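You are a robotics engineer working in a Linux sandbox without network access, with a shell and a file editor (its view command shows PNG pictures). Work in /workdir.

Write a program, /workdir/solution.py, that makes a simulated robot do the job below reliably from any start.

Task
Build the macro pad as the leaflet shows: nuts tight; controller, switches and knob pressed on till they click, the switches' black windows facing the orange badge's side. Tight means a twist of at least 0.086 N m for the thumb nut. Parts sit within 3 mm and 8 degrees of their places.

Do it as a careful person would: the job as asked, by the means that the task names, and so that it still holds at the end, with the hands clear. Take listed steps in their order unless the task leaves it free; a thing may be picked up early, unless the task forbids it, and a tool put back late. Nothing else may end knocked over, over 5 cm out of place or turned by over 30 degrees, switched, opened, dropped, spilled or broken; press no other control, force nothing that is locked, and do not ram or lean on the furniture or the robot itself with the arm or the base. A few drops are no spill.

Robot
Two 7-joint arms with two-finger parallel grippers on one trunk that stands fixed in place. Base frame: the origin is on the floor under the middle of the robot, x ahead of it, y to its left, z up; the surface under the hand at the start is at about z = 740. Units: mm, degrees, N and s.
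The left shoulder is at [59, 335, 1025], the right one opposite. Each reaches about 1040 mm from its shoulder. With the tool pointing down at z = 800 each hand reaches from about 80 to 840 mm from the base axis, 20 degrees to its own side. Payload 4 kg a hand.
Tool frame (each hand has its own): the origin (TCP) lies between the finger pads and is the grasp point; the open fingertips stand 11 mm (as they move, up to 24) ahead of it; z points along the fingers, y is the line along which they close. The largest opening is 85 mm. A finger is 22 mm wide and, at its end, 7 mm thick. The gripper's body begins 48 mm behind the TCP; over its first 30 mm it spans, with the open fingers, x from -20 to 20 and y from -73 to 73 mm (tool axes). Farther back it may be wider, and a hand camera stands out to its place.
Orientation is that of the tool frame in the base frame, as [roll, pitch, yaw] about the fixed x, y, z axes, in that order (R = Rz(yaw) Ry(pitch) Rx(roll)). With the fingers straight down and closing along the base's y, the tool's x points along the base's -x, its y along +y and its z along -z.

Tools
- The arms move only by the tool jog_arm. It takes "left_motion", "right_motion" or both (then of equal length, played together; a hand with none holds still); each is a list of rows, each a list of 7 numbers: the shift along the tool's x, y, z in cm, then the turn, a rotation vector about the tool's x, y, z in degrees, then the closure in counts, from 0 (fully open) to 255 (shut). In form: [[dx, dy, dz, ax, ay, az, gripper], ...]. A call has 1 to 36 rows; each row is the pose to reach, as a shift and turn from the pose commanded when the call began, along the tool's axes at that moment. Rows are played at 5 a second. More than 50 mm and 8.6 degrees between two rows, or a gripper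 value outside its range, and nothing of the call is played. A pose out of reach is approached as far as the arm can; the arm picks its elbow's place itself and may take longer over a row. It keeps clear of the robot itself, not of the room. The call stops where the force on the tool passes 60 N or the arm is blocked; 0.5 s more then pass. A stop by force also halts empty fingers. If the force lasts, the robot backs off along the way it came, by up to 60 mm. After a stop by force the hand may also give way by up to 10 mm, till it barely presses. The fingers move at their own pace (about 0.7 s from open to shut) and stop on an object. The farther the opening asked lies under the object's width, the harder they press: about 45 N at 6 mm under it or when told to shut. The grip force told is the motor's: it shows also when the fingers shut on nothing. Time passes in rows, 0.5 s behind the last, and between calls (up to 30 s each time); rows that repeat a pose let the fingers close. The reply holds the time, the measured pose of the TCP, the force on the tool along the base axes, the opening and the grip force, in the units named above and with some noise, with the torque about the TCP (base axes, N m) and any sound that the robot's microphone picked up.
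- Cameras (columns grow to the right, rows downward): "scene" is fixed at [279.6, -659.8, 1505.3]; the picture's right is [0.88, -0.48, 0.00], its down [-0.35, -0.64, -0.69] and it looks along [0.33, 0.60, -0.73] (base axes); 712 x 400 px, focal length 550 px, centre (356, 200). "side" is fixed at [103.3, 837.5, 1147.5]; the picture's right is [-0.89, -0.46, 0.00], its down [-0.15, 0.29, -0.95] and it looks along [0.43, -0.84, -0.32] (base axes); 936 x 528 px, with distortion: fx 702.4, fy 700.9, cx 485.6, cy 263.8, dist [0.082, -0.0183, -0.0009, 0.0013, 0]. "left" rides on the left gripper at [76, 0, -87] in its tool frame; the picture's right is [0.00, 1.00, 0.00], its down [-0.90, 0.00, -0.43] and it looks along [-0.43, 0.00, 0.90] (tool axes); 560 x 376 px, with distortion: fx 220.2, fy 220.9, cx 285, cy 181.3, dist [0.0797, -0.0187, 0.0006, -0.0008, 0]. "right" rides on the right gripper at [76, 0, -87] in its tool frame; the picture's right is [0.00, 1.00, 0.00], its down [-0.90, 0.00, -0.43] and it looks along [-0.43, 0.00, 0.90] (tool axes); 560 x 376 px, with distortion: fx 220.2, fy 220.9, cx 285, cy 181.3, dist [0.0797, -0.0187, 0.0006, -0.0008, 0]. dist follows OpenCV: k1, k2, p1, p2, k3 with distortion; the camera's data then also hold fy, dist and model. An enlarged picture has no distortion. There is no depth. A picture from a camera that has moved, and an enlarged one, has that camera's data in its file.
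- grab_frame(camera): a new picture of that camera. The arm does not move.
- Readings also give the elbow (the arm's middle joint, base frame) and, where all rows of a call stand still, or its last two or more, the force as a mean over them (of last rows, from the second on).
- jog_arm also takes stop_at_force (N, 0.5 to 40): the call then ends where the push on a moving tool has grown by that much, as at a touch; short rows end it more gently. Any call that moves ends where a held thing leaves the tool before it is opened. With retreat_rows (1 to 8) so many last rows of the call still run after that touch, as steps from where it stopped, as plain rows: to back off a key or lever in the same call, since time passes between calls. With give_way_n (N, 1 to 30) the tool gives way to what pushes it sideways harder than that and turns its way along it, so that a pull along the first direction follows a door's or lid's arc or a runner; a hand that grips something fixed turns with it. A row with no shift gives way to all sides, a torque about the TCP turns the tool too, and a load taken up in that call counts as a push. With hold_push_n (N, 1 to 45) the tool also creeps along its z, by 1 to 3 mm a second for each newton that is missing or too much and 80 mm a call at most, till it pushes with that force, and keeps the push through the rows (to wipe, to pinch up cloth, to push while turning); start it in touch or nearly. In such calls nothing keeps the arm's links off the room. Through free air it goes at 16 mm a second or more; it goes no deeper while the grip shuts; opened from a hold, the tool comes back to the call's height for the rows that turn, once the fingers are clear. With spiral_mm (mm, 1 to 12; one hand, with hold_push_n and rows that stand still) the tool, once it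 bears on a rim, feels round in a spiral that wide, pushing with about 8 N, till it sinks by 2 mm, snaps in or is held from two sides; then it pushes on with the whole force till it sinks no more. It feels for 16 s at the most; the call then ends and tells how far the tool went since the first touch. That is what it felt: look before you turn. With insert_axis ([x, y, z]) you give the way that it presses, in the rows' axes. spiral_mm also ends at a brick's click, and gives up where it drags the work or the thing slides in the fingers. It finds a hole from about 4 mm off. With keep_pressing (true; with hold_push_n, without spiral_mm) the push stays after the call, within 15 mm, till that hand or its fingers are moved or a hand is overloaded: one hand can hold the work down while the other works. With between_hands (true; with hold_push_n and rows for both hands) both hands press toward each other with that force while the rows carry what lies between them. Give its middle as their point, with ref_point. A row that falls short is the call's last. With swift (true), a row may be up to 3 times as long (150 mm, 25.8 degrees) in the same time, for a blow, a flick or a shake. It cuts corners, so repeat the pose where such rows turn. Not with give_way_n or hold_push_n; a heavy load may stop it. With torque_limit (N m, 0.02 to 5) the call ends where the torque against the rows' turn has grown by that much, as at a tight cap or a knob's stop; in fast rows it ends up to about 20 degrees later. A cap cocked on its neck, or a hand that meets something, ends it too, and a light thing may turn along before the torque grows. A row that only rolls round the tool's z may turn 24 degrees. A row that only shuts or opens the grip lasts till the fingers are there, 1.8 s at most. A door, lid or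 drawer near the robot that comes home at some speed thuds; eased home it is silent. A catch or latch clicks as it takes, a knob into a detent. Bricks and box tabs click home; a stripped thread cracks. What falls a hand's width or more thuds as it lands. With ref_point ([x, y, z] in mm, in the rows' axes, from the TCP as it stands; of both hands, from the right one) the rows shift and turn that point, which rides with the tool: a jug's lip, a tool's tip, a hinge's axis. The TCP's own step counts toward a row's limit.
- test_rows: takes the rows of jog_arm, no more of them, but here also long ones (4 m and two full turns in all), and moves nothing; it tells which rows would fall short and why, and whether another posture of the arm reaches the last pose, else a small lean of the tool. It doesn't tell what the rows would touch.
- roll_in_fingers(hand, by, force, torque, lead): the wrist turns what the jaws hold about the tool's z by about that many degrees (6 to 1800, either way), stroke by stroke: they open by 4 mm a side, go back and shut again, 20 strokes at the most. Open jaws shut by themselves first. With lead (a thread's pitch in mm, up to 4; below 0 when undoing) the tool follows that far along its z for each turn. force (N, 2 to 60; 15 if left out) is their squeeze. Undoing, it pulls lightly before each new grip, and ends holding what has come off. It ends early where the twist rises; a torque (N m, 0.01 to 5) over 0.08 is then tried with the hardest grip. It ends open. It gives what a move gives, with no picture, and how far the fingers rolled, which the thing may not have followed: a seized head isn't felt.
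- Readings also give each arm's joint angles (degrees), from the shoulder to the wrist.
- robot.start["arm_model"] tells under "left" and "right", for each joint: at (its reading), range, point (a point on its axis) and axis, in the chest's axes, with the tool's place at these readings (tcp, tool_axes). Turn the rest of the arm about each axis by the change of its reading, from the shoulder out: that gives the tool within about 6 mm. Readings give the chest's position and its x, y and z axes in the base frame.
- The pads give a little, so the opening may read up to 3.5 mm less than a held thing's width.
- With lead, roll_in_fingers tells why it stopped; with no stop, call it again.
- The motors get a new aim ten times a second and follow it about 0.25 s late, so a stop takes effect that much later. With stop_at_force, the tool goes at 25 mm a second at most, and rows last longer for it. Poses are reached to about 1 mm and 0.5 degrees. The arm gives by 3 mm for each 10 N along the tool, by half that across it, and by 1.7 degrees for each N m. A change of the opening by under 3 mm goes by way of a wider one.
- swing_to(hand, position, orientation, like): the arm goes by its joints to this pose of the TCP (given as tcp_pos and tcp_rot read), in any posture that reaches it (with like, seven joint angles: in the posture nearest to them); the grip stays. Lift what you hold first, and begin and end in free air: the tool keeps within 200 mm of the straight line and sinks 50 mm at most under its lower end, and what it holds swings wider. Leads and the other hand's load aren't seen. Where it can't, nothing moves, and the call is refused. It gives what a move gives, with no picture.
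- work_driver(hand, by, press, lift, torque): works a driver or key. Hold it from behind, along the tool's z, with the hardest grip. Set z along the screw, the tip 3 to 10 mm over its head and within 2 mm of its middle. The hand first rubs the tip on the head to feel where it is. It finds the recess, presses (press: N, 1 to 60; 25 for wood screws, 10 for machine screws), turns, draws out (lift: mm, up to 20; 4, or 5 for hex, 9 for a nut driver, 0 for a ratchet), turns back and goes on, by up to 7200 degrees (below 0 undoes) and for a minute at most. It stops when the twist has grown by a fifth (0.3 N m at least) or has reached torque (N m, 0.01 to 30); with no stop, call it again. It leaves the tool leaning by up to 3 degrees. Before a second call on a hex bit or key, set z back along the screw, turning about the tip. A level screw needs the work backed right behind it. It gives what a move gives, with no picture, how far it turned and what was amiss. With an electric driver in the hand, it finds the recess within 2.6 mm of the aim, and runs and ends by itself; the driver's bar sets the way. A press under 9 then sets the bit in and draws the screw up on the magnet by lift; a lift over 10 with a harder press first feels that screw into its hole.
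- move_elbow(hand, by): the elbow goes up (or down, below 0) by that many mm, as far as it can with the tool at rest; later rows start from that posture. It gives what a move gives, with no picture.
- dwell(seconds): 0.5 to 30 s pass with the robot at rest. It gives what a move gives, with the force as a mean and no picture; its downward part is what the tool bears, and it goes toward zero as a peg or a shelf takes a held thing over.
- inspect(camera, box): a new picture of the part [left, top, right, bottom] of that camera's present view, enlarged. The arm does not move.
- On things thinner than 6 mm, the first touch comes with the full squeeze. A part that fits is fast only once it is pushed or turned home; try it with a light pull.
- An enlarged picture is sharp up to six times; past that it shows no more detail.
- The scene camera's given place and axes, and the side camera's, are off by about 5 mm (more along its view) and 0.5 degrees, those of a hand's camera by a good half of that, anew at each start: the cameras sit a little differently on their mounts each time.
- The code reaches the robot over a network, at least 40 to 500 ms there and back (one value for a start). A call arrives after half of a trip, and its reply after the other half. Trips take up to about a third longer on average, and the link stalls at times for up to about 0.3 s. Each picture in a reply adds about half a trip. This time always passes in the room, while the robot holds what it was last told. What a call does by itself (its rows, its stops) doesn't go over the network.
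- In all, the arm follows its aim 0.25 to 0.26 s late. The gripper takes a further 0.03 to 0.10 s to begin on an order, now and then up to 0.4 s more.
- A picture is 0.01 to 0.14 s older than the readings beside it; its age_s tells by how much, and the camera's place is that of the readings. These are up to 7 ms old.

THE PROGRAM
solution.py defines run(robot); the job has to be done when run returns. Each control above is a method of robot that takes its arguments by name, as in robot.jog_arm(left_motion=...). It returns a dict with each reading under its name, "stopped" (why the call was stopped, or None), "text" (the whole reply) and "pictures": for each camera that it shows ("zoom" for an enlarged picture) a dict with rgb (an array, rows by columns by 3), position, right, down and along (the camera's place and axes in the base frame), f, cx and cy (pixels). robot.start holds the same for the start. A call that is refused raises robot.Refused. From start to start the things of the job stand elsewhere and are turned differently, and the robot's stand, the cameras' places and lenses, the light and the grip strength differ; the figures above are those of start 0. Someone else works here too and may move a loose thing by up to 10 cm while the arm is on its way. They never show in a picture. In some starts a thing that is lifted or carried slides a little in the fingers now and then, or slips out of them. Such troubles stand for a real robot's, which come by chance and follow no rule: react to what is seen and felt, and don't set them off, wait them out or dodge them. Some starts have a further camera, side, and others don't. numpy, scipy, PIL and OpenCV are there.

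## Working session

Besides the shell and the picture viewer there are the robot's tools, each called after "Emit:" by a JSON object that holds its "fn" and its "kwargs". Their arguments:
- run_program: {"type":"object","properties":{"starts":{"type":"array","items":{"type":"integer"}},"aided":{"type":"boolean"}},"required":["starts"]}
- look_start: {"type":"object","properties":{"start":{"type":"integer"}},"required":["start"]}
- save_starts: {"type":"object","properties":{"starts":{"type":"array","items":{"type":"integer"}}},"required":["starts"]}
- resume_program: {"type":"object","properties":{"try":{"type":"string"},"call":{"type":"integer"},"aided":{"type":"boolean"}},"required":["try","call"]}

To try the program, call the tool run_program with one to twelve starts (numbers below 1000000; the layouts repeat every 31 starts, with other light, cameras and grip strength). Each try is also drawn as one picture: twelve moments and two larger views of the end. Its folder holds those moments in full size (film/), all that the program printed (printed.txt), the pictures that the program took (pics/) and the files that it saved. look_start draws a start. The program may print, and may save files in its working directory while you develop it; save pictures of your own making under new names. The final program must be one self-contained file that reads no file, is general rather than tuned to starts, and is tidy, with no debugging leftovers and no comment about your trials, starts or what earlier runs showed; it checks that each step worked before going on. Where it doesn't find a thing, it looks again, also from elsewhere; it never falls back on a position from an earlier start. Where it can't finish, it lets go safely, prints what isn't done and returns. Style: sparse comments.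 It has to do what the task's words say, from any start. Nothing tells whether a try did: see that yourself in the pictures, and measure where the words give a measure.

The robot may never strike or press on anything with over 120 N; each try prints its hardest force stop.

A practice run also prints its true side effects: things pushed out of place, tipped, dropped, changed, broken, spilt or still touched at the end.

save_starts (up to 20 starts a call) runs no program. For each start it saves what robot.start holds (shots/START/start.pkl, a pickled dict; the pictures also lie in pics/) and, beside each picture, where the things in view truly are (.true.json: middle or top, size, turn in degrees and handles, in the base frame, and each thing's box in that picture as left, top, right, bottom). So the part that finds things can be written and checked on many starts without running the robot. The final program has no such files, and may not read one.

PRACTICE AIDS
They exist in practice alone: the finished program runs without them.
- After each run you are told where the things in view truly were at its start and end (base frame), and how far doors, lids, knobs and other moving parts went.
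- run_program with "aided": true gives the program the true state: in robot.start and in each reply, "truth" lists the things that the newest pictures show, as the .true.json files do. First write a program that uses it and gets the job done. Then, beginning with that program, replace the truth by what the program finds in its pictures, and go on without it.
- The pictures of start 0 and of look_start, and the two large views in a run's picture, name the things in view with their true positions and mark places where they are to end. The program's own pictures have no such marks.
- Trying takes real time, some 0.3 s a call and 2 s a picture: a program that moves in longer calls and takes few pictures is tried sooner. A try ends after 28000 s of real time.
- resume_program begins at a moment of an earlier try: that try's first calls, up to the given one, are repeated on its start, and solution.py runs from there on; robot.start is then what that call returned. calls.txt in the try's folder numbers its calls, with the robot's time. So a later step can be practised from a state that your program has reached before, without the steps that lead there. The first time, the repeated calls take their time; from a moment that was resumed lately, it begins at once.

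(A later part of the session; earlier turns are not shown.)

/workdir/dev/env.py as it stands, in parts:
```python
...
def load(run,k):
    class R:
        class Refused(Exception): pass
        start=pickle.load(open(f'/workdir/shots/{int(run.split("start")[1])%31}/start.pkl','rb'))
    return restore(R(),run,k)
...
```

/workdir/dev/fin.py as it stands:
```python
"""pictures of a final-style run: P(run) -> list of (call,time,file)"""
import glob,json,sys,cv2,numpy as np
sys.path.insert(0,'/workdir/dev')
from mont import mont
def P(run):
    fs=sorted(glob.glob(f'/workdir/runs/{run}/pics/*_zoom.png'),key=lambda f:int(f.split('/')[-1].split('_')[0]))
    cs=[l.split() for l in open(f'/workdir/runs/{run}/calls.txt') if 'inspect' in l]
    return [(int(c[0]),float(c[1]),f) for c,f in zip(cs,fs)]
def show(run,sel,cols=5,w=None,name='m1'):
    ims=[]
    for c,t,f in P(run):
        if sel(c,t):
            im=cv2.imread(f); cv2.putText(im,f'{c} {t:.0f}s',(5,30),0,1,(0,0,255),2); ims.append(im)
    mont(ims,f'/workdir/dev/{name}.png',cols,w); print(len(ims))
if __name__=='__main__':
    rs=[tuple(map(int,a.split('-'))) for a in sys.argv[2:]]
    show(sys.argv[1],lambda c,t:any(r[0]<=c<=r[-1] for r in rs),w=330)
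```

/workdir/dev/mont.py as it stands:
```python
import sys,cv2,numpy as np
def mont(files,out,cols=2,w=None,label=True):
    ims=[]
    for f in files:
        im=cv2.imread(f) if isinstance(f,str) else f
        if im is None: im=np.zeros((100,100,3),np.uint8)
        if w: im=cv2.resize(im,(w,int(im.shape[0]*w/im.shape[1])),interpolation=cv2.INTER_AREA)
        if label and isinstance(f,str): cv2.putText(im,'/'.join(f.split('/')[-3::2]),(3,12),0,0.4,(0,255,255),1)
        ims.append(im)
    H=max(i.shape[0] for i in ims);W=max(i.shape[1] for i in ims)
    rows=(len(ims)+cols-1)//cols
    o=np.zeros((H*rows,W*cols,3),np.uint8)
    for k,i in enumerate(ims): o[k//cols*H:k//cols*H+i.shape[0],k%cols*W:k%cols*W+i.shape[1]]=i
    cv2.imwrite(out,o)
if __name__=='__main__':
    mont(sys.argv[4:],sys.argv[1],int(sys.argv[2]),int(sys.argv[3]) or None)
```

```bash
cd /workdir && cmp solution.py keep/final_045.py && grep -n "def finish_in_place" -A48 src/g_job.py && grep -n "def tighten" -A50 src/g_job.py
```

```text
663:    def finish_in_place(self, arm, slot, pose):
664-        """Tells whether a part that already sits in its slot could be made fast there."""
665-        shape, off = slot.shape, (self.pad @ slot.pose).inv() @ pose
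666-        if norm(off.p[:2]) > 2 or off.tilt > 10 or off.p[2] > shape.hold.hover + 1.5 or (abs(off.yaw) > 8 and not shape.round):
667-            return False
668-        if shape is not NUT:
669-            return self.press_home(arm, slot)
670-        tool = Pose(pose(NUT.hold.tips) + EZ * tip_ahead(0), self.mounting_turn(arm, slot, None))
671-        self.travel(arm, tool.raised(20), NUT.hold.width + 6)
672-        if arm.feel(tool, 3.5):
673-            return False
674-        self.tighten(arm, slot)
675-        return True
676-
677-    def awkwardness(self, arm, shape, pose):
678-        """What it costs that the arm lacks good ways to take a part that lies so, or has laid it so before."""
679-        if pose.tilt > 50:
680-            up, cost = pose.R[:, 2], 0
681-            for way, lean, worth in ((180, 38, 20), (0, -52, 3)):
682-                tool = reach_down(tool_down(bearing(up) + way, lean), pose(shape.hold.waist), shape.hold.width, self.table + 1)[0]
683-                cost += worth * (not self.allows(arm, tool, 40))
684-            return cost + 8 * sum(norm(pose.p - at.p) < 30 and angle(up, at.R[:, 2]) < 25 for at in self.laid)
685-        return 0 if shape.round else 3 * sum(not arm.reaches(grip.tool) for grip in final_grips(shape, pose.level(), 0))
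686-
687-    def put_part_aside(self, arm, arms):
688-        """Sets the held part down on bare table, as upright as the wrist can."""
689-        shape, held = arm.load, arm.held
690-        avoid = [(s.point, 48) for s in self.chart.sightings] + [(self.pad((x, 0, 0)), 100) for x in (-60, 0, 60)]
691-        costs, options, tool = release_costs(shape, held), [], None
692-        for near in [(arm.aim.p + self.pad.p) / 2] + [vec(x, y * arm.side, 0) for x, y in ((580, 60), (520, 220), (480, -60))]:
693-            spot, crowd = self.bare_spot(near, 45, arms, avoid)
694-            for yaw, (lean, cost) in product(range(0, 360, 15), zip(LEANS, costs)):
695-                R = tool_down(yaw, lean)
696-                way = Pose(spot - R @ held(shape.middle), R)
697-                way = way.raised(self.table - (way @ held)(shape.corners)[:, 2].min())
698-                options.append((self.effort(arm, way) + self.awkwardness(arm, shape, way @ held) + cost + crowd / 100, way))
699-            tool = self.cheapest(arm, options, arm.opening + SPARE_OPENING)
700-            if any(way is tool and cost < costs.min() + 16 for cost, way in options):
701-                break
702-        if tool is None:
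703-            raise Setback(f"there is no room for the {shape.name}")
704-        self.set_down(arm, tool, 16)
705-        self.laid = self.laid[-7:] + [tool @ held]
706-        self.chart.sightings.append(Sighting(vec(*(tool @ held)(shape.middle)[:2], self.table + 10), {shape: 2.0}, 0, 35))
707-
708-    def fit_part(self, slot):
709-        if self.due():
710-            self.square_stack()
711-        self.wanted = shape = slot.shape
614:    def tighten(self, arm, slot):
615-        """Spins the nut down in quick strokes, tightens it slowly with the hardest grip, and feels where its top is.
616-
617-        The open fingers turn back above the nut, clear of its neighbour and of the knob's shaft. They close as low
618-        as the controller's sockets let them."""
619-        arm.load, tight, stalls = None, False, 0
620-        middle = arm.aim.at_height(self.table + DECK + (5.5 if slot.pose.p[0] < 0 else 4.4) + tip_ahead(0))
621-        arm.set_grip(0)
622-        firm, apart = max(NUT.hold.width - 260 / max(arm.read("grip_force"), 10), 0), NUT.hold.width + 6.5
623-        for _ in range(14):
624-            high = arm.aim.p[2] - middle.p[2]
625-            stroke = [(roll, high, firm) for roll in (*range(0, 145, 24), 144)] + [(144, high, apart)]
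626-            stroke += [(roll, 12.5, apart) for roll in (*range(144, -145, -24), -144)] + [(-144, 0, apart)] * 3
627-            stroke += [(roll, 0, firm) for roll in range(-144, 1, 24)]
628-            poses = [Pose(middle.p + EZ * lift, middle.R @ rz(roll)) for roll, lift, _ in stroke]
629-            reply = arm.play(poses, [opening for _, _, opening in stroke], torque_limit=0.06)
630-            note("stroke", arm.pose.p, arm.force, arm.opening, arm.read("grip_force"), round(rotvec(middle.R.T @ arm.pose.R)[2]), reply["stopped"])
631-            stalls = stalls + 1 if reply["twisted"] and 0 < rotvec(middle.R.T @ arm.pose.R)[2] < 75 else 0
632-            if arm.opening < NUT.hold.width - 2:
633-                break
634-            if reply["stopped"] or reply["short"]:
635-                if not self.regrip_nut(arm, middle, apart):
636-                    break
637-                reply = arm.play([middle @ Pose((0, 0, 0), rz(roll)) for roll in range(2, 61, 2)], torque_limit=NUT_TWIST)
638-                note("tightened", arm.read("grip_force"), arm.pose.p, arm.force, arm.opening, round(rotvec(middle.R.T @ arm.pose.R)[2]), reply["stopped"])
639-                tight = arm.opening > NUT.hold.width - 2 and (reply["twisted"] or stalls > 3)
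640-                if tight:
641-                    arm.play([arm.aim @ Pose((0, 0, 0), rz(roll)) for roll in (2, 4, 6, 8, 10, 12, 12)])
642-                    note("twist", arm.read("ft_torque")[2], extra(self.link.last))
643-                if tight or not self.regrip_nut(arm, middle, apart):
644-                    break
645-        arm.set_grip(apart)
646-        arm.move(arm.aim.raised(25))
647-        height = self.press_at(arm, (self.pad @ slot.pose)((0, 0, NUT.hold.top)), 3)
648-        note("nut top", float(height))
649-        if not tight or abs(height) > 1.2:
650-            raise Setback(f"the {slot.name} did not come tight")
651-
652-    @staticmethod
653-    def regrip_nut(arm, tool, apart):
654-        """Lets go of the nut, turns back above it and tells whether the hardest grip got it again."""
655-        arm.set_grip(apart)
656-        arm.move(arm.aim.raised(12.5), tool.raised(12.5))
657-        if arm.feel(tool, 6, 4.2):
658-            note("regrip met", tool.inv()(arm.pose.p), arm.force)
659-            return False
660-        arm.set_grip(0)
661-        return arm.opening > NUT.hold.width - 2
662-
663-    def finish_in_place(self, arm, slot, pose):
664-        """Tells whether a part that already sits in its slot could be made fast there."""
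```

```bash
cd /workdir && d=$(ls -d */045_start30 2>/dev/null | head -1); echo $d; cat $d/printed.txt; sed -n '385,510p' $d/calls.txt | cut -c1-170; python3 dev/fin.py 045_start30 391-507
```

```text
runs/045_start30
thumb nut 4: the thumb nut 4 did not come tight
thumb nut 4: the pad is not where it was
thumb nut 4: the pad is not where it was
yellow switch 2: the yellow switch slipped out of the fingers
yellow switch 2: the fingers did not get the yellow switch
The macro pad is built.
385 1013.4 s inspect
386 1016.0 s jog_arm
387 1016.4 s inspect
388 1017.1 s inspect
389 1021.4 s jog_arm
390 1023.9 s jog_arm
391 1024.3 s inspect
392 1026.4 s jog_arm
393 1026.8 s inspect
394 1028.8 s jog_arm
395 1029.3 s inspect
396 1032.2 s jog_arm
397 1032.7 s inspect
398 1035.0 s jog_arm
399 1035.5 s inspect
400 1041.2 s jog_arm
401 1044.0 s jog_arm
402 1045.5 s jog_arm
403 1048.0 s jog_arm
404 1049.8 s jog_arm
405 1051.1 s jog_arm
406 1053.1 s jog_arm
407 1053.5 s inspect
408 1054.2 s inspect
409 1056.0 s jog_arm
410 1057.3 s jog_arm
411 1058.9 s jog_arm
412 1060.2 s jog_arm
413 1064.1 s jog_arm
414 1065.3 s jog_arm
415 1068.4 s jog_arm
416 1068.9 s inspect
417 1069.6 s inspect
418 1072.2 s jog_arm
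419 1072.8 s inspect
420 1073.5 s inspect
421 1075.7 s jog_arm
422 1076.1 s inspect
423 1076.8 s inspect
424 1079.5 s jog_arm
425 1080.0 s inspect
426 1080.7 s inspect
427 1082.9 s jog_arm
428 1083.3 s inspect
429 1084.0 s inspect
430 1086.6 s jog_arm
431 1087.1 s inspect
432 1087.8 s inspect
433 1092.2 s jog_arm
434 1094.5 s jog_arm
435 1094.9 s inspect
436 1097.0 s jog_arm
437 1097.5 s inspect
438 1099.5 s jog_arm
439 1100.0 s inspect
440 1102.8 s jog_arm
441 1103.3 s inspect
442 1105.5 s jog_arm
443 1106.0 s inspect
444 1108.7 s jog_arm
445 1109.2 s inspect
446 1111.3 s jog_arm
447 1111.8 s inspect
448 1113.9 s jog_arm
449 1114.4 s inspect
450 1117.4 s jog_arm
451 1117.9 s inspect
452 1120.2 s jog_arm
453 1120.7 s inspect
454 1126.6 s jog_arm
455 1129.3 s jog_arm
456 1131.3 s jog_arm
457 1133.8 s jog_arm
458 1135.6 s jog_arm
459 1137.0 s jog_arm
460 1139.0 s jog_arm
461 1139.4 s inspect
462 1140.2 s inspect
463 1142.1 s jog_arm
464 1143.5 s jog_arm
465 1145.2 s jog_arm
466 1146.5 s jog_arm
467 1150.7 s jog_arm
468 1151.9 s jog_arm
469 1154.8 s jog_arm
470 1155.2 s inspect
471 1155.9 s inspect
472 1158.6 s jog_arm
473 1159.1 s inspect
474 1159.8 s inspect
475 1162.2 s jog_arm
476 1162.6 s inspect
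477 1163.3 s inspect
478 1165.8 s jog_arm
479 1166.3 s inspect
480 1166.9 s inspect
481 1169.3 s jog_arm
482 1169.8 s inspect
483 1170.4 s inspect
484 1173.0 s jog_arm
485 1173.4 s inspect
486 1174.1 s inspect
487 1178.8 s jog_arm
488 1181.2 s jog_arm
489 1181.7 s inspect
490 1183.7 s jog_arm
491 1184.2 s inspect
492 1186.2 s jog_arm
493 1186.7 s inspect
494 1189.7 s jog_arm
495 1190.1 s inspect
496 1192.4 s jog_arm
497 1192.8 s inspect
498 1194.8 s jog_arm
499 1195.3 s inspect
500 1197.4 s jog_arm
501 1197.9 s inspect
502 1199.9 s jog_arm
503 1200.4 s inspect
504 1203.3 s jog_arm
505 1203.8 s inspect
506 1206.2 s jog_arm
507 1206.6 s inspect
508 1212.9 s jog_arm
509 1215.3 s jog_arm
510 1216.9 s jog_arm
53
```

View /workdir/dev/m1.png

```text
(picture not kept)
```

```bash
cd /workdir && sed -n 395,612p src/g_job.py
```

```text
        starts = [top @ Pose((x, y, 0)) for x, y in product((0, -0.9, 0.9), repeat=2)]
        board = best_fit(refine(BOARD_MARKS, q, views, (0.8, 0.5), (q, (1, 1, 0.05, 0.02, 0.02, 0.5))) for q in starts)[0]
        note("board", top.inv() @ board, "studs", top.inv() @ self.pad)
        ends = np.array([(-45, 0, 0), (45, 0, 0)])
        return (top.inv() @ board)(ends) - ends

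    def reach_beside(self, places, tips, opening):
        """Lowers the fingers at the first of these places round the pad that is free; returns the arm, or None."""
        for place in places:
            point = self.pad(place) + EZ * (tips + tip_ahead(opening))
            arm = self.handiest(point)
            ways = [Pose(point, tool_down(self.pad.yaw + way)) for way in (0, 180)]
            tool = self.cheapest(arm, [(self.effort(arm, way), way) for way in ways], opening)
            if tool:
                self.travel(arm, tool.at_height(tool.p[2] - tips + 30), opening, rest=1)
                if not arm.feel(tool, 3.5, 4):
                    return arm
                arm.move(arm.aim.raised(20))
        return None

    def push_plates(self, ends):
        """Pushes the plates lengthwise until they all bear on the studs."""
        arm = self.reach_beside([(end * (HALF_LENGTH + 16), 0, 0) for end in ends], 11.5, 0)
        if arm:
            start = arm.aim
            way = self.pad.R[:, 0] * np.sign((self.pad.p - start.p) @ self.pad.R[:, 0])
            arm.feel(start.moved(way * 8), 3, 1)
            note("pushed", self.pad.inv()(arm.pose.p), arm.force)
            arm.move(start, start.raised(20))

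    def pinch_plates(self, end):
        """Brings the long edges of the plates flush with the base's near one end."""
        arm = self.reach_beside([(end * x, 0, 0) for x in (55, 30, 75)], 4, 2 * HALF_WIDTH + SPARE_OPENING)
        if arm:
            arm.set_grip(2 * HALF_WIDTH - 4, 3)
            note("pinched", arm.opening, arm.read("grip_force"), arm.force)
            self.let_go(arm)
            arm.move(arm.aim.raised(25))

    def square_stack(self):
        """Lines the circuit board up with the switch plate, without which no switch would stay in."""
        self.stack_up_to(PLATES[-1])
        off = self.board_offset()
        for first in (1, -1, 1):
            if np.abs(off).max() < 0.35:
                return
            for end, across in zip((-1, 1), off[:, 1]):
                if abs(across) > 0.2:
                    self.pinch_plates(end)
            if abs(off[0, 0]) > 0.2:
                self.push_plates((first, -first))
            off = self.board_offset()
        if np.abs(off).max() > 0.8:
            raise Setback("the circuit board lies off under the switch plate")


# ---------------------------------------------------------------- the small parts

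class Builder(Stacker):
    def __init__(self, robot):
        super().__init__(robot)
        self.doubted, self.laid, self.wanted = [], [], None

    def examine(self, arm, sighting, wanted, visits):
        """Looks closely at a sighting: the merit, shape and pose of what lies there, and the picture from above."""
        point, odds = sighting.point, sighting.odds
        above = self.peek(arm, point, 3.2, turned=90 * bool(visits))
        things = spot_things(above, point[2] - 10)
        seen = min(things, key=lambda s: norm(s.point - point) - 8 * s.odds.get(wanted, 0), default=None)
        if seen and norm(seen.point - point) < sighting.leeway:
            point, odds = seen.point, seen.odds
        aslant = self.peek(arm, point, 3.6, unlike=above)
        for view in (above, aslant) if beyond(self.pad, point) < 30 else ():
            view.cache["built"] = compare_with_built(view, self.pad, self.mounted)[1].astype(np.uint8)
        rivals = sorted((shape for shape in odds if shape is not wanted and odds[shape] > 0.2), key=lambda shape: -odds[shape])
        ranked = identify([wanted] + rivals[:2], point, [above, aslant], self.table)
        note("examined", point, [(round(m, 2), s.name) for m, s, _ in ranked], ranked[0][2], "views", above.n)
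        score, shape, pose = max(ranked, key=lambda rank: rank[0] + 0.03 * (rank[1] is wanted))
        if pose.tilt < (5 if shape is CONTROLLER else 9):
            pose = Pose(pose(shape.middle) - pose.level().R @ shape.middle, pose.level().R)
        gap, sight = pose(shape.corners)[:, 2].min() - self.table, pose.p - above.pos
        return score, shape, pose.moved(-gap * sight / sight[2]) if gap < 1.5 else pose, above

    def find_part(self, slot):
        wanted, place = slot.shape, (self.pad @ slot.pose).p

        def visits_to(sighting):
            return sum(norm(point - sighting.point) < 15 for point in self.doubted)

        def promise(sighting):
            tries = visits_to(sighting) + sum(norm(tool.p - sighting.point) < 35 for tool in self.missed)
            return sighting.odds[wanted] * (1 - norm(sighting.point - place) / 3000) * 0.85 ** tries

        while True:
            sighting = max((s for s in self.chart.sightings if s.odds.get(wanted, 0) > 0.035), key=promise, default=None)
            if sighting is None:
                raise Setback(f"no {wanted.name} is in sight")
            arm, visits = self.handiest(sighting.point, place), visits_to(sighting)
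            self.doubted.append(sighting.point)
            odds, sighting.odds[wanted] = sighting.odds[wanted], 0
            score, shape, pose, above = self.examine(arm, sighting, wanted, visits)
            if any(norm((self.pad @ done.pose).p - pose.p) < 3 for done in self.mounted):
                sighting.odds = {}
            elif score < max(0.78 - 0.06 * visits, 0.62):
                sighting.odds[wanted] = min(odds, 1) * 0.5 * ramp(score, 0.45, 0.8) * (shape is wanted)
            elif shape is wanted:
                self.doubted.pop()
                self.chart.sightings.remove(sighting)
                return arm, pose, above
            else:
                sighting.odds = {shape: 1.0}

    def mounting_turn(self, arm, slot, held):
        """The tool's orientation in which the held part goes into its slot."""
        target = self.pad @ slot.pose
        if slot.shape is NUT:
            return tool_down(bearing(target.p - arm.shoulder) + arm.side * 150)
        if slot.shape is KNOB:
            ways = [Pose(target.p + EZ * 30, tool_down(target.yaw + way)) for way in (0, 180)]
            return min(ways, key=lambda tool: abs(arm.twist(tool) - 140)).R
        return target.R @ held.R.T.round()

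    def stage(self, arm, R, point):
        """A pose from which the camera sees the point from above and the held part against bare table."""
        options = []
        for x, y in product((76, 56, 36, 10, -15), (0, 20, -20, 38, -38, 56, -56)):
            pose = self.over(Pose(point - R @ vec(x, y, 0), R))
            behind = pose((-40, 0, 88))
            crowd = max(18 - beyond(self.pad, behind), 0) + max(16 - self.chart.room[self.chart.cell(behind)], 0) / 10
            options.append((math.hypot(76 - x, y) / 25 + crowd + norm(pose.p - arm.aim.p) / 80, pose))
        return self.cheapest(arm, options, 20)

    @staticmethod
    def check_held(arm):
        """Corrects the held part's pose by a picture, and tells whether it still sits as it was taken."""
        shape, guess = arm.load, arm.pose @ arm.held
        if not arm.holds():
            raise Setback(f"the {shape.name} slipped out of the fingers")
        view = arm.look(guess(shape.middle), 4.5)
        prior = guess, (1.5, 1.5, 0.3, 3, 3, 0.1 if shape.round else 2)
        pose, score = refine(shape, guess, [view], (2.5, 1.5, 1.0, 0.6, 0.4), prior)
        held = arm.pose.inv() @ pose
        shift, tilt = held(shape.hold.tips) - arm.held(shape.hold.tips), angle(held.R[:, 2], -EZ)
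        note("held", shift, "tilt", tilt, "score", score, "agree", agreement(shape, pose, view), "view", view.n)
        arm.held = held
        return norm(shift) < 1.6 and tilt < 7 and score > 0.3

    def find_slot(self, arm, slot):
        view = arm.look((self.pad @ slot.pose).p, 2.8)
        top = self.pad.raised(PLATES[-1].seat)
        pose, score = refine(PLATES[-1], top, [view], (2.5, 1.5, 0.8, 0.5), (top, (2, 2, 0.1, 0.1, 0.1, 1)), self.blockers(top))
        note("slot", slot.name, top.inv() @ pose, score, "view", view.n)
        if score < 0.3:
            raise Setback("the pad is not where it was")
        self.pad = pad = pose.level().at_height(self.table)
        if slot.marks:
            pad, score = refine(slot.marks, pad, [view], (0.8, 0.5), (pad, (0.4, 0.4, 0.05, 0.02, 0.02, 0.02)))
            note("marks", self.pad.inv()(pad.p), score)
        elif covered([view], pad, slot):
            raise Setback(f"something lies in the place for the {slot.name}")
        return pad @ slot.pose

    def mount(self, arm, slot):
        """Makes the held part fast in its slot. Returns False if it has to be gripped anew first."""
        hold = slot.shape.hold
        for _ in range(3):
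            stage = self.stage(arm, self.mounting_turn(arm, slot, arm.held), (self.pad @ slot.pose).p)
            if stage is None:
                return False
            self.travel(arm, stage, rest=2)
            if not self.check_held(arm):
                return False
            target = self.find_slot(arm, slot)
            R = self.mounting_turn(arm, slot, arm.held)
            tool = Pose(target.p - R @ arm.held.p, R)
            self.travel(arm, tool.raised(hold.hover + 7))
            for _ in range(2):
                arm.move(tool.raised(hold.hover), step=3.5)
                arm.settle(tool)
                if (self.screw_on if slot.shape is NUT else self.press_on)(arm, slot, tool):
                    return True
                arm.move(arm.aim.raised(3), step=3)
        raise Setback(f"the {slot.name} did not go into its place")

    def press_on(self, arm, slot, tool):
        hold, clicks = slot.shape.hold, self.link.clicks
        for force in (8, 16, 28):
            arm.feel(tool.raised(-8), force, 2)
            note("pressed", force, tool.inv()(arm.pose.p) * vec(1, 1, -1), arm.force)
            height = arm.pose.p[2] - tool.p[2]
            if self.link.clicks > clicks or height > hold.rim:
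                break
        if self.link.clicks == clicks and height > 2.5:
            return False
        facing = [done for done in self.mounted if abs(done.pose.p[0] - slot.pose.p[0]) < 1 and done.shape is not NUT]
        for other in facing:
            arm.play([arm.aim.moved(0.9 * unit(self.pad.R @ (slot.pose.p - other.pose.p)))])
        self.let_go(arm, 3.2)
        for loose in [slot] + facing:
            if self.link.clicks <= clicks and not self.press_home(arm, loose) and loose is slot:
                raise Setback(f"the {slot.name} did not click home")
        return True

    def press_home(self, arm, slot):
        """Presses on a part in its slot with the fingertips and tells whether it is home."""
        hold, clicks = slot.shape.hold, self.link.clicks
        height = self.press_at(arm, (self.pad @ slot.pose)((0, hold.tips[1] / 2, hold.top)), 25)
        note("pressed with the fingertips", float(height), self.link.clicks - clicks)
        return self.link.clicks > clicks or abs(height) < 1

    def screw_on(self, arm, slot, tool):
        for force in (3, 8):
            met = arm.feel(tool.raised(0.5), force, 1.5)
            note("nut at", force, met, tool.inv()(arm.pose.p) * vec(1, 1, -1))
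            if met and arm.pose.p[2] - tool.p[2] < NUT.hold.rim:
                self.tighten(arm, slot)
                return True
        return False
```

```bash
cd /workdir && grep -H "did not come tight" runs/04[0-5]*/printed.txt; grep -n "STUD\|^NUT\|^SLOTS\|SHAFT\|^DECK\|^KNOB" src/*.py | head -30; grep -n "def feel" -A28 src/a_core.py; grep -n "def finger_points" -A16 src/*.py; grep -n "def tip_ahead" -A6 src/*.py; grep -h "regrip met" runs/0[34]*/printed.txt | cut -c1-200 | tail -20
```

```text
runs/043_start20/printed.txt:thumb nut 2: the thumb nut 2 did not come tight
runs/044_start24/printed.txt:thumb nut 4: the thumb nut 4 did not come tight
runs/045_start29/printed.txt:thumb nut 1: the thumb nut 1 did not come tight
runs/045_start30/printed.txt:thumb nut 4: the thumb nut 4 did not come tight
runs/045_start50/printed.txt:thumb nut 3: the thumb nut 3 did not come tight
runs/045_start50/printed.txt:thumb nut 4: the thumb nut 4 did not come tight
src/c_parts.py:5:STUDS = [(-82, 19), (-82, -19), (82, 15), (82, -15)]
src/c_parts.py:6:STUD_TOP = 28.0
src/c_parts.py:7:NUT_TWIST = 0.11
src/c_parts.py:9:DECK = 21.6
src/c_parts.py:14:POSTS = [(*stud, 2, 2, STUD_TOP) for stud in STUDS] + [(61, 0, 3, 3, 34.8), (-61.1, 5.8, 9, 15, 25.1)]
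src/c_parts.py:15:STUD_TIPS = spots(STUDS, STUD_TOP, 1.08)
src/c_parts.py:21:BASE = Sheet("steel base", None, 0.0, 9.5, BY_ANY, prints=STUD_TIPS, bevel=0.6)
src/c_parts.py:23:    Sheet("bottom frame", "orange", 10.0, 5.0, BY_COLOUR, [(0, 0, 142, 40)], STUDS,
src/c_parts.py:25:    Sheet("circuit board", "board", 15.0, 1.6, BY_COLOUR, (), STUDS, spots(STUDS, 1.6, 4.1) + LEDS,
src/c_parts.py:27:    Sheet("spacer frame", None, 16.6, 3.5, BY_LIGHT, [(0, 0, 96, 39)] + WINDOWS, STUDS,
src/c_parts.py:29:    Sheet("switch plate", "blue", 20.1, 1.5, BY_COLOUR, [(x, y, 14.4, 14.4) for x, y in KEYS] + WINDOWS, STUDS,
src/c_parts.py:56:NUT = Shape(
src/c_parts.py:60:KNOB = Shape(
src/c_parts.py:76:SLOTS = [Slot(f"thumb nut {k + 1}", NUT, Pose((*STUDS[n], DECK)), Flat(spots([STUDS[n]], STUD_TOP, 1.08)))
src/c_parts.py:78:SLOTS.append(Slot("controller", CONTROLLER, Pose((-61.2, 6.7, 21.5)), Flat(SOCKETS)))
src/c_parts.py:79:SLOTS += [Slot(f"green switch {k + 1}", GREEN, Pose((*key, DECK)), None) for k, key in enumerate(GREEN_KEYS)]
src/c_parts.py:80:SLOTS += [Slot(f"yellow switch {k + 1}", YELLOW, Pose((*key, DECK)), None) for k, key in enumerate(YELLOW_KEYS)]
src/c_parts.py:81:SLOTS.append(Slot("knob", KNOB, Pose((61, 0, 25.2)), Flat(spots([(61, 0)], 34.8, 1.6))))
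src/d_chart.py:99:    for points in [drum((2.6, DECK), (2.2, STUD_TOP), at=stud) for stud in STUDS] + [drum((3.6, DECK), (3.6, 35), at=(61, 0))]:
src/g_job.py:172:        points = base([(x, y, 0) for x, y in STUDS + [(0, 0)]])
src/g_job.py:193:            pad = refine(Flat(STUD_TIPS), pad, views, (0.9, 0.6), (pad, (0.4, 0.4, 0.05, 0.02, 0.02, 0.3)))[0].level()
src/g_job.py:270:            hover = tool.raised(STUD_TOP + 3 - sheet.seat)
src/g_job.py:276:            if (arm.pose @ arm.held).p[2] - self.table < STUD_TOP - 3:
360:    def feel(self, goal, force, step=3.0):
361-        """Moves straight toward the goal and tells whether it met something on the way."""
362-        return bool(self.play(self.path(self.aim, goal, step), stop_at_force=force)["stopped"])
363-
364-    def set_grip(self, opening, rows=2):
365-        self.play([self.aim] * rows, opening)
366-
367-    def holds(self):
368-        return self.opening > max(self.grip + 0.4, 2.5) and self.read("grip_force") > 2
369-
370-    def tangled(self):
371-        joints = self.read("joint angles")
372-        return min(joints[1], joints[5]) < -5 or max(abs(joints[0]), abs(joints[2]), abs(joints[4])) > 120
373-
374-    def swing_to(self, pose):
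375-        """Goes there by the joints, ending in their usual posture."""
376-        turned = Rotation.from_matrix(pose.R).as_euler("xyz", degrees=True)
377-        self.link.do("swing_to", hand=self.name, position=pose.p.tolist(), orientation=turned.tolist(), like=EASY_POSTURE)
378-        self.resync()
379-
380-    def look(self, point=None, zoom=1.0):
381-        if zoom <= 1:
382-            return View(self.link.do("grab_frame", camera=self.name)["pictures"][self.name], self)
383-        whole = View(self.lens, self)
384-        half = whole.size / 2 / zoom
385-        uv = np.clip(whole.c * vec(1, 0) if point is None else whole.project(point), half, whole.size - half)
386-        box = [int(round(x)) for x in (*(uv - half), *(uv + half))]
387-        return View(self.link.do("inspect", camera=self.name, box=box)["pictures"]["zoom"], self)
388-
src/e_grips.py:14:def finger_points(opening):
src/e_grips.py-15-    tip = tip_ahead(opening)
src/e_grips.py-16-    return np.array([(x, s * (opening / 2 + y), tip - back) for back in (0, 6, 14) for y in (1, 4, 7.5)
src/e_grips.py-17-                     for x in (-11, -5.5, 0, 5.5, 11) for s in (-1, 1)])
src/e_grips.py-18-
src/e_grips.py-19-
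src/e_grips.py-20-def body_points(opening):
src/e_grips.py-21-    return np.vstack([box(19, opening / 2 + 31, (tip_ahead(opening) - 42, -55)), box(37, 37, (-85,)), box((70, 99), 15, (-85,)),
src/e_grips.py-22-                      box((-58, -40), 30, (-85, -130)), box((60, 85), 45, (-145, -175)), drum((55, -190), (65, -300), sides=8)])
src/e_grips.py-23-
src/e_grips.py-24-
src/e_grips.py-25-def reach_down(R, point, width, floor):
src/e_grips.py-26-    """The tool's pose with its fingertips at the point, held back to clear the floor, and by how much."""
src/e_grips.py-27-    lowest = point[2] - 11 * abs(R[2, 0]) - (width / 2 + 7) * abs(R[2, 1])
src/e_grips.py-28-    back = max(floor - lowest, 0) / max(-R[2, 2], 0.2)
src/e_grips.py-29-    return Pose(point - R[:, 2] * (tip_ahead(width) + back), R), back
src/e_grips.py-30-
src/a_core.py:127:def tip_ahead(opening):
src/a_core.py-128-    return float(np.interp(opening, [10, 18, 28, 46, 56, 65, 75, 85], [24.1, 24.0, 23.5, 21.6, 19.8, 17.7, 14.6, 10.8]))
src/a_core.py-129-
src/a_core.py-130-
src/a_core.py-131-# ---------------------------------------------------------------- cameras
src/a_core.py-132-
src/a_core.py-133-class View:
```

```bash
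cd /workdir && ls runs/045_start30 | head; sed -n '318,366p' runs/045_start30/calls.txt | awk '{printf "%s %s %s | ", $1,$2,$4}'; echo; sed -n '508,530p' runs/045_start30/calls.txt | awk '{printf "%s %s %s | ", $1,$2,$4}'; echo; cat dev/fviews.py; grep -n "def press_at" -A18 src/g_job.py; grep -n "def take\b" -A30 src/g_job.py src/f_hands.py
```

```text
calls.txt
film
film.png
pics
printed.txt
solution.py
318 806.4 jog_arm | 319 818.7 jog_arm | 320 820.5 jog_arm | 321 822.1 jog_arm | 322 824.6 jog_arm | 323 827.0 jog_arm | 324 828.9 jog_arm | 325 834.1 jog_arm | 326 836.4 jog_arm | 327 838.0 jog_arm | 328 839.2 jog_arm | 329 840.9 jog_arm | 330 842.5 jog_arm | 331 844.5 jog_arm | 332 845.7 jog_arm | 333 849.1 jog_arm | 334 849.5 inspect | 335 851.9 jog_arm | 336 852.4 inspect | 337 854.5 jog_arm | 338 856.6 jog_arm | 339 858.6 jog_arm | 340 860.0 jog_arm | 341 863.2 jog_arm | 342 863.8 inspect | 343 864.6 inspect | 344 866.6 jog_arm | 345 868.2 jog_arm | 346 869.6 jog_arm | 347 871.0 jog_arm | 348 872.3 jog_arm | 349 873.7 jog_arm | 350 875.8 jog_arm | 351 877.2 jog_arm | 352 888.9 jog_arm | 353 900.3 jog_arm | 354 912.0 jog_arm | 355 923.4 jog_arm | 356 935.0 jog_arm | 357 946.9 jog_arm | 358 958.3 jog_arm | 359 968.7 jog_arm | 360 970.3 jog_arm | 361 974.7 jog_arm | 362 976.6 jog_arm | 363 978.0 jog_arm | 364 979.2 jog_arm | 365 982.1 jog_arm | 366 983.6 jog_arm | 
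508 1212.9 jog_arm | 509 1215.3 jog_arm | 510 1216.9 jog_arm | 511 1218.6 jog_arm | 512 1220.1 jog_arm | 513 1221.9 jog_arm | 514 1223.5 jog_arm | 515 1225.1 jog_arm | 516 1228.9 jog_arm | 517 1231.3 jog_arm | 518 1232.9 jog_arm | 519 1234.1 jog_arm | 520 1236.9 jog_arm | 521 1238.5 jog_arm | 522 1240.5 jog_arm | 523 1241.6 jog_arm | 524 1245.1 jog_arm | 525 1245.8 inspect | 526 1248.2 jog_arm | 527 1248.7 inspect | 528 1252.7 jog_arm | 529 1254.8 jog_arm | 530 1256.6 jog_arm | 
exec(open('/workdir/dev/env.py').read())
import json,types
from fin import P
note=lambda *a:None
def FV(run):
    """views of a final-style run by call; FV(run)(calls, hand)"""
    ps={c:f for c,t,f in P(run)}; order=list(ps)
    def view(c,arm,opening=85.0):
        d=json.load(open(ps[c][:-3]+'json')); d['rgb']=cv2.imread(ps[c])[...,::-1]
        ax=np.array([d[k] for k in ('right','down','along')]); R=Rotation.from_matrix(ax.T@CAM_AXES).as_matrix()
        arm.pose=Pose(vec(*d['position'])-R@CAM_AT,R); arm.opening=opening
        v=View(d,arm); v.n=c; return v
    arms={}
    for k,h in enumerate(('left','right')):
        a=arms[h]=types.SimpleNamespace(name=h,mount=np.zeros(6),white=np.ones(3))
        a.white=white_gains([view(c,a) for c in order[k:12:2]])
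        vs=[view(c,a) for c in order[12+6*k:18+6*k]]
        spot=vs[0].tool((0,0,70)); a.table=spot[2]; a.mount=solve_mount(vs,spot,spot[2])
    f=lambda calls,h,opening=85.0:[view(c,arms[h],opening) for c in calls]
    f.table=arms['right'].table; f.arms=arms
    return f
291:    def press_at(self, arm, point, force):
292-        """Presses down with shut fingers; returns how far above the point they stopped."""
293-        tool = self.cheapest(arm, [(self.effort(arm, q), q) for way in (90, -90)
294-                                   for q in [Pose(point + EZ * tip_ahead(0), tool_down(self.pad.yaw + way))]], 0)
295-        if tool is None:
296-            raise Setback("the place to press is out of reach")
297-        self.travel(arm, tool.raised(22), grip=0)
298-        arm.move(tool.raised(8), step=5)
299-        arm.feel(tool.raised(-10), force, 2.5)
300-        height = arm.pose.p[2] - tool.p[2]
301-        arm.move(Pose(arm.aim.p, tool.R).at_height(tool.p[2] + 20))
302-        return height
303-
304-    def seat_plate(self, arm, sheet):
305-        """Tells whether the plate lies flat on the stack, if need be after a light press on its high end."""
306-        seat = self.pad.raised(sheet.seat)
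307-        for _ in range(3):
308-            views = self.view_along(arm, sheet, seat)
309-            starts = [seat @ Pose((0, 0, z), turn([0, pitch, 0])) for z, pitch in ((0, 0), (4, 0), (4, 3), (4, -3))]
src/f_hands.py:199:    def take(self, arm, thing, pose, grip):
src/f_hands.py-200-        tool, opening = grip.tool, grip.width + SPARE_OPENING
src/f_hands.py-201-        back = unit(EZ - tool.R[:, 1] * tool.R[2, 1])
src/f_hands.py-202-        self.missed.append(tool)
src/f_hands.py-203-        self.travel(arm, tool.moved(back * 27), opening, rest=1)
src/f_hands.py-204-        met = arm.feel(tool.moved(-4 * back * grip.grounded), 3.5, 4.5)
src/f_hands.py-205-        if not met and not grip.grounded:
src/f_hands.py-206-            arm.settle(tool, 0.6 if grip.final and thing in SHAPES else 1.0, 3, tool.R[:, 1])
src/f_hands.py-207-        short = float((arm.pose.p - tool.p) @ back)
src/f_hands.py-208-        rough = thing in SHAPES and not grip.final
src/f_hands.py-209-        blocked = short > (3.5 if rough else 2.5)
src/f_hands.py-210-        if not blocked:
src/f_hands.py-211-            arm.set_grip(np.clip(grip.width - 10, 0, 4) if rough else grip.width - grip.squeeze, 3)
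src/f_hands.py-212-        note("took", met, short, "opening", arm.opening, "force", arm.read("grip_force"), "off", tool.inv()(arm.pose.p))
src/f_hands.py-213-        if blocked or not arm.holds() or abs(arm.opening - grip.width) > (12 if rough else 1.6 if thing in SHAPES else 3.5):
src/f_hands.py-214-            arm.set_grip(opening)
src/f_hands.py-215-            arm.move(arm.aim.moved(back * 27))
src/f_hands.py-216-            raise Setback(f"the fingers did not get the {thing.name}")
src/f_hands.py-217-        arm.load, arm.held = thing, arm.pose.inv() @ pose
src/f_hands.py-218-        if grip.final or thing in SHAPES:
src/f_hands.py-219-            arm.held = squeezed(arm.held, grip.point, thing in (NUT, KNOB))
src/f_hands.py-220-        arm.move(arm.aim.moved(back * 14), step=7)
src/f_hands.py-221-        if not arm.holds():
src/f_hands.py-222-            raise Setback(f"the {thing.name} slipped out of the fingers")
src/f_hands.py-223-        self.missed.pop()
src/f_hands.py-224-
src/f_hands.py-225-    @staticmethod
src/f_hands.py-226-    def let_go(arm, by=SPARE_OPENING):
src/f_hands.py-227-        arm.load = None
src/f_hands.py-228-        arm.set_grip(min(arm.opening + by, 85), 2)
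src/f_hands.py-229-        arm.move(arm.aim.moved(unit(EZ - arm.aim.R[:, 1] * arm.aim.R[2, 1]) * 16), step=8)
```

```bash
cd /workdir && sed -n '52,60p;76,78p' src/c_parts.py; python3 - <<'E'
for r in ['043_start20','044_start24','045_start29','045_start50']:
    L=[l.split() for l in open(f'runs/{r}/calls.txt') if l[0].isdigit()]
    t=[float(l[1]) for l in L]; d=[0]+[round(b-a,1) for a,b in zip(t,t[1:])]
    print(r)
    i=0
    while i<len(L):
        j=i
        while j<len(L) and L[j][3]=='jog_arm': j+=1
        if any(x>10.3 for x in d[i+1:j]) : print('  ',L[i][0],d[i:j])
        i=j+1
E
python3 - <<'E'
import pickle,glob
s=pickle.load(open(sorted(glob.glob('/workdir/shots/*/start.pkl'))[0],'rb'))
m=s['arm_model']['left']
print([j['range'] for j in (m['joints'] if 'joints' in m else m)])
E
grep -n "def twist" -A8 src/a_core.py; grep -n "def reaches" -A16 src/a_core.py; grep -n "class Chart" -A50 src/d_chart.py
```

```text
                                 for xs in ((0, -1, 1, -2, 2), (-4.4, 4.4)))))


YELLOW, GREEN = switch_shape("yellow"), switch_shape("green")
NUT = Shape(
    "thumb nut", "brass", 360, Hold((0, 0, 5.5), 0, 15.6, 10, 10.5, 9.0, 5.0, (0, 0, 7.5), (15.6, 15.6), BLOCK_TUMBLE),
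    (drum((7.9, 3.0), (7.9, 10.5)), PAINT), (drum((4.2, 0), (4.2, 3.0)), PAINT),
    dot(7.9, 10.5, FACE), dot(2.15, 10.53, PIT), dot(4.2, 0, FACE), dot(2.15, -0.03, PIT))
KNOB = Shape(
SLOTS = [Slot(f"thumb nut {k + 1}", NUT, Pose((*STUDS[n], DECK)), Flat(spots([STUDS[n]], STUD_TOP, 1.08)))
         for k, n in enumerate((0, 3, 1, 2))]
SLOTS.append(Slot("controller", CONTROLLER, Pose((-61.2, 6.7, 21.5)), Flat(SOCKETS)))
043_start20
   231 [1.3, 1.0, 1.1, 1.9, 1.1, 10.6, 10.8, 10.7, 10.7, 10.7, 9.7, 1.2, 3.8, 1.3, 1.2, 6.6, 1.2, 2.5, 1.2, 1.2, 10.4, 10.1, 1.2, 2.9, 1.2, 1.2, 7.5, 2.0, 1.2, 0.9, 3.0, 1.2, 1.8, 0.8, 3.5, 3.6]
   278 [1.3, 1.3, 1.0, 1.0, 1.0, 1.1, 1.5, 1.0, 11.3, 11.7, 2.4, 0.8, 2.8, 1.3, 1.3, 1.0, 5.8, 1.6, 2.6]
   325 [4.8, 2.0, 1.2, 11.2, 11.0, 10.9, 11.8, 11.0, 4.2, 2.0, 4.5, 1.2, 1.2, 6.7, 2.1, 1.2, 0.8, 2.9, 1.2, 1.7, 0.9, 2.9]
   358 [1.4, 1.1, 1.0, 1.6, 1.0, 10.5, 10.5, 3.0, 1.2, 3.8, 1.4, 1.3, 7.4, 1.9, 2.5, 1.4, 1.2, 10.6, 10.4, 10.5, 10.6, 10.7, 1.2, 1.2, 1.2, 1.3, 1.1, 2.0, 1.2, 0.8, 2.9, 1.2, 1.7, 0.8, 4.9, 3.3]
   404 [1.3, 1.3, 1.6, 1.0, 11.3, 10.9, 10.6, 10.5, 10.7, 10.6, 10.7, 9.4, 1.9, 4.1, 1.2, 1.2, 4.4, 2.1, 1.2, 0.8, 2.0, 1.3, 1.7, 0.9, 1.8]
044_start24
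   554 [1.5, 1.1, 1.2, 1.0, 1.1, 1.1, 1.6, 1.1, 10.4, 10.4, 10.0, 10.2, 10.3, 10.3, 10.1, 9.8, 1.3, 4.3, 1.5, 1.4, 5.9, 2.1, 1.3, 1.0, 1.9, 1.3, 1.7, 0.8, 2.6]
   596 [1.4, 1.1, 1.1, 1.1, 1.1, 1.1, 1.6, 1.6, 0.9, 0.9, 1.1, 1.1, 1.1, 1.0, 1.6, 1.2, 10.8, 11.1, 11.0, 11.0, 11.0, 11.8, 10.9, 10.3, 2.0, 4.1, 1.3, 1.5, 5.6, 2.0, 1.5, 0.9, 2.1, 1.3, 1.8, 0.9, 3.6]
   679 [1.4, 1.1, 1.1, 1.1, 1.1, 1.1, 1.7, 1.2, 10.8, 11.5, 10.8, 11.6, 11.7, 10.7, 10.9, 9.7, 2.0, 3.9, 1.3, 1.3, 6.9, 2.0, 1.3, 0.9, 2.7, 1.3, 1.9, 1.0, 4.1, 5.0, 4.1]
   721 [1.6, 1.1, 1.0, 1.2, 2.1, 1.1, 10.4, 10.8, 11.0, 11.2, 10.9, 11.7, 10.9, 2.5, 0.9, 3.3, 1.2, 1.8, 0.8, 5.5, 1.6, 2.7]
045_start29
   223 [1.3, 1.0, 1.0, 1.5, 1.0, 10.5, 10.7, 10.7, 11.5, 10.7, 10.7, 10.7, 9.7, 1.9, 0.8, 2.6, 1.2, 1.5, 0.8, 4.9, 0.8, 2.6]
   339 [1.2, 1.0, 1.0, 1.0, 1.1, 0.9, 1.7, 0.9, 10.5, 10.7, 10.9, 10.8, 11.0, 11.6, 10.7, 3.4, 1.9, 4.4, 1.4, 1.2, 4.2, 2.0, 1.2, 0.7, 2.0, 1.2, 1.7, 0.7, 2.7]
   390 [1.2, 1.0, 1.0, 1.0, 1.8, 1.0, 11.5, 12.0, 11.7, 11.1, 11.4, 11.1, 11.1, 10.0, 1.9, 4.0, 1.2, 1.2, 3.4, 2.0, 1.2, 0.8, 2.4, 1.2, 1.7, 0.8, 2.0]
045_start50
   237 [1.5, 1.0, 1.0, 1.1, 1.0, 1.0, 1.6, 1.1, 10.0, 10.1, 10.2, 10.1, 10.9, 10.6, 10.0, 8.9, 2.0, 3.7, 1.2, 1.6, 4.8, 2.0, 1.2, 0.8, 1.4, 1.2, 1.7, 0.8, 4.3, 3.5]
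   291 [1.4, 1.1, 1.0, 1.0, 1.1, 1.0, 1.6, 1.6, 1.1, 11.2, 10.1, 10.1, 10.2, 10.3, 10.2, 10.1, 9.8, 1.2, 3.8, 1.4, 1.2, 7.6, 2.0, 1.2, 0.9, 1.8, 1.2, 1.8, 0.8, 3.0, 4.3]
   344 [1.3, 1.1, 1.0, 1.0, 1.1, 1.0, 1.7, 1.0, 10.2, 10.5, 14.2, 1.3, 1.0, 2.4, 1.4, 1.4, 0.9, 2.7, 0.9, 2.6]
   392 [5.3, 2.1, 1.2, 10.4, 10.8, 10.5, 10.9, 10.5, 2.0, 1.6, 1.2, 1.3, 4.2, 2.1, 1.2, 0.8, 0.9, 1.2, 1.7, 0.9, 3.1]
   436 [1.3, 1.2, 1.0, 1.1, 1.0, 1.0, 1.3, 1.5, 0.8, 1.2, 1.0, 1.0, 1.1, 1.0, 1.8, 1.0, 10.3, 10.6, 11.1, 10.6, 10.5, 11.3, 10.5, 9.2, 2.0, 4.0, 1.4, 1.0, 0.8, 2.5, 1.2, 1.7, 1.0, 4.2, 0.8, 2.7]
270:    def twist(self, pose):
271-        """How far the wrist is wound at this pose."""
272-        middle = 175 - self.read("joint angles")[6] if pose is self.aim else 158
273-        return middle + wrap(self.side * bearing(-self.limbs(pose)[1]) - middle)
274-
275-    def reaches(self, pose, spare=0.0):
276-        wrist = pose.p - pose.R[:, 2] * WRIST
277-        if not 260 < norm(wrist - self.shoulder) < REACH - spare or wrist[0] < 215 or self.side * wrist[1] < -285:
278-            return False
275:    def reaches(self, pose, spare=0.0):
276-        wrist = pose.p - pose.R[:, 2] * WRIST
277-        if not 260 < norm(wrist - self.shoulder) < REACH - spare or wrist[0] < 215 or self.side * wrist[1] < -285:
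278-            return False
279-        slack, (upper, fore) = 0.4 * lean_of(pose), self.limbs(pose)
280-        bent_inward = unit(fore * (upper @ fore) - upper)[2] > (0.2 if lean_of(pose) < 60 else -0.35)
281-        return slack - 3 <= self.twist(pose) <= 315 - slack and 20 < angle(fore, EZ) < 110 and bent_inward
282-
283-    def path(self, a, b, step=45.0, spin=8.0):
284-        """Poses from a to b that turn the way the wrist's travel allows."""
285-        (yaw_a, lean_a), (yaw_b, lean_b) = split_tool(a.R), split_tool(b.R)
286-
287-        def between(by, n):
288-            return [Pose(a.p + (b.p - a.p) * t, turn(lean_a + (lean_b - lean_a) * t) @ rz(yaw_a + by * t) @ TOOL_DOWN)
289-                    for t in np.arange(1, n + 1) / n]
290-
291-        by, leaning = wrap(yaw_b - yaw_a), norm(lean_b - lean_a)
153:class Chart:
154-    """The table from above, pieced together from the hand cameras' pictures."""
155-    STEP = 2.0
156-    LAYERS = ("edge", "paper", "orange", "board", "blue")
157-
158-    def __init__(self, table, views):
159-        self.table = table
160-        self.grid = level_grid((600, 0), table + 8, self.STEP, 401, 621)
161-        self.quality = np.full(self.grid.shape[:2], -np.inf)
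162-        self.layer = {name: np.zeros(self.grid.shape[:2], np.float32) for name in self.LAYERS}
163-        self.views, self.sightings = list(views), []
164-        for view in views:
165-            self.paste(view)
166-        self.cards = self.find_cards()
167-        self.find_bare()
168-        for seen in sorted((s for view in views for s in spot_things(view, table)), key=lambda s: -s.quality):
169-            self.enter(seen)
170-
171-    def enter(self, seen):
172-        """Adds a sighting; beside a better one, only as a second guess at what lies there."""
173-        twins = [s for s in self.sightings if norm(seen.point - s.point) < 15]
174-        if twins:
175-            seen.odds = {shape: odds / 3 for shape, odds in seen.odds.items()
176-                         if odds > 0.5 and all(s.odds.get(shape, 0) < odds / 4 for s in twins)}
177-        if seen.odds and self.card_height(seen.point) <= 0:
178-            self.sightings.append(seen)
179-
180-    def cell(self, points):
181-        index = np.round((np.asarray(points)[..., :2] - self.grid[0, 0, :2]) / self.STEP).astype(int)
182-        return tuple(np.moveaxis(np.clip(index, 0, vec(*self.quality.shape).astype(int) - 1), -1, 0))
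183-
184-    def paste(self, view):
185-        rgb = np.log(blur(view.rgb.astype(np.float32), 0.8 * pixels_per_mm(view)) + 12)
186-        warm = rgb[..., 0] - rgb[..., 2] - math.log(TABLE_TINT[0] / TABLE_TINT[2])
187-        paper = (warm > 0.045) & (rgb.max(2) - rgb.min(2) < 0.2) & (rgb.mean(2) > np.median(rgb) - 0.25)
188-        maps = [edge_map(view), paper.astype(np.float32)] + [paint_map(view, c) for c in self.LAYERS[2:]]
189-        away = self.grid - view.pos
190-        uv = view.project(self.grid)
191-        inside = view.margin(uv)
192-        quality = np.minimum(inside, 30) / 100 - np.hypot(away[..., 0], away[..., 1]) / -away[..., 2]
193-        better = (inside > 4) & (away @ view.axes[2] > 0) & (quality > self.quality)
194-        better[better] = unblocked(view, self.grid[better])
195-        self.quality[better] = quality[better]
196-        for name, image in zip(self.LAYERS, maps):
197-            self.layer[name][better] = image[tuple(np.round(uv[better]).astype(int).T[::-1])]
198-
199-    def find_bare(self):
200-        label, parts = components((self.layer["edge"] < 0.02) & np.isfinite(self.quality))
201-        bare = label == max(parts, key=lambda part: part[1][4])[0]
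202-        specks, parts = components(~bare)
203-        bare |= np.isin(specks, [k for k, stats, _ in parts if stats[4] < 25])Traceback (most recent call last):
  File "<stdin>", line 4, in <module>
TypeError: string indices must be integers, not 'str'
```

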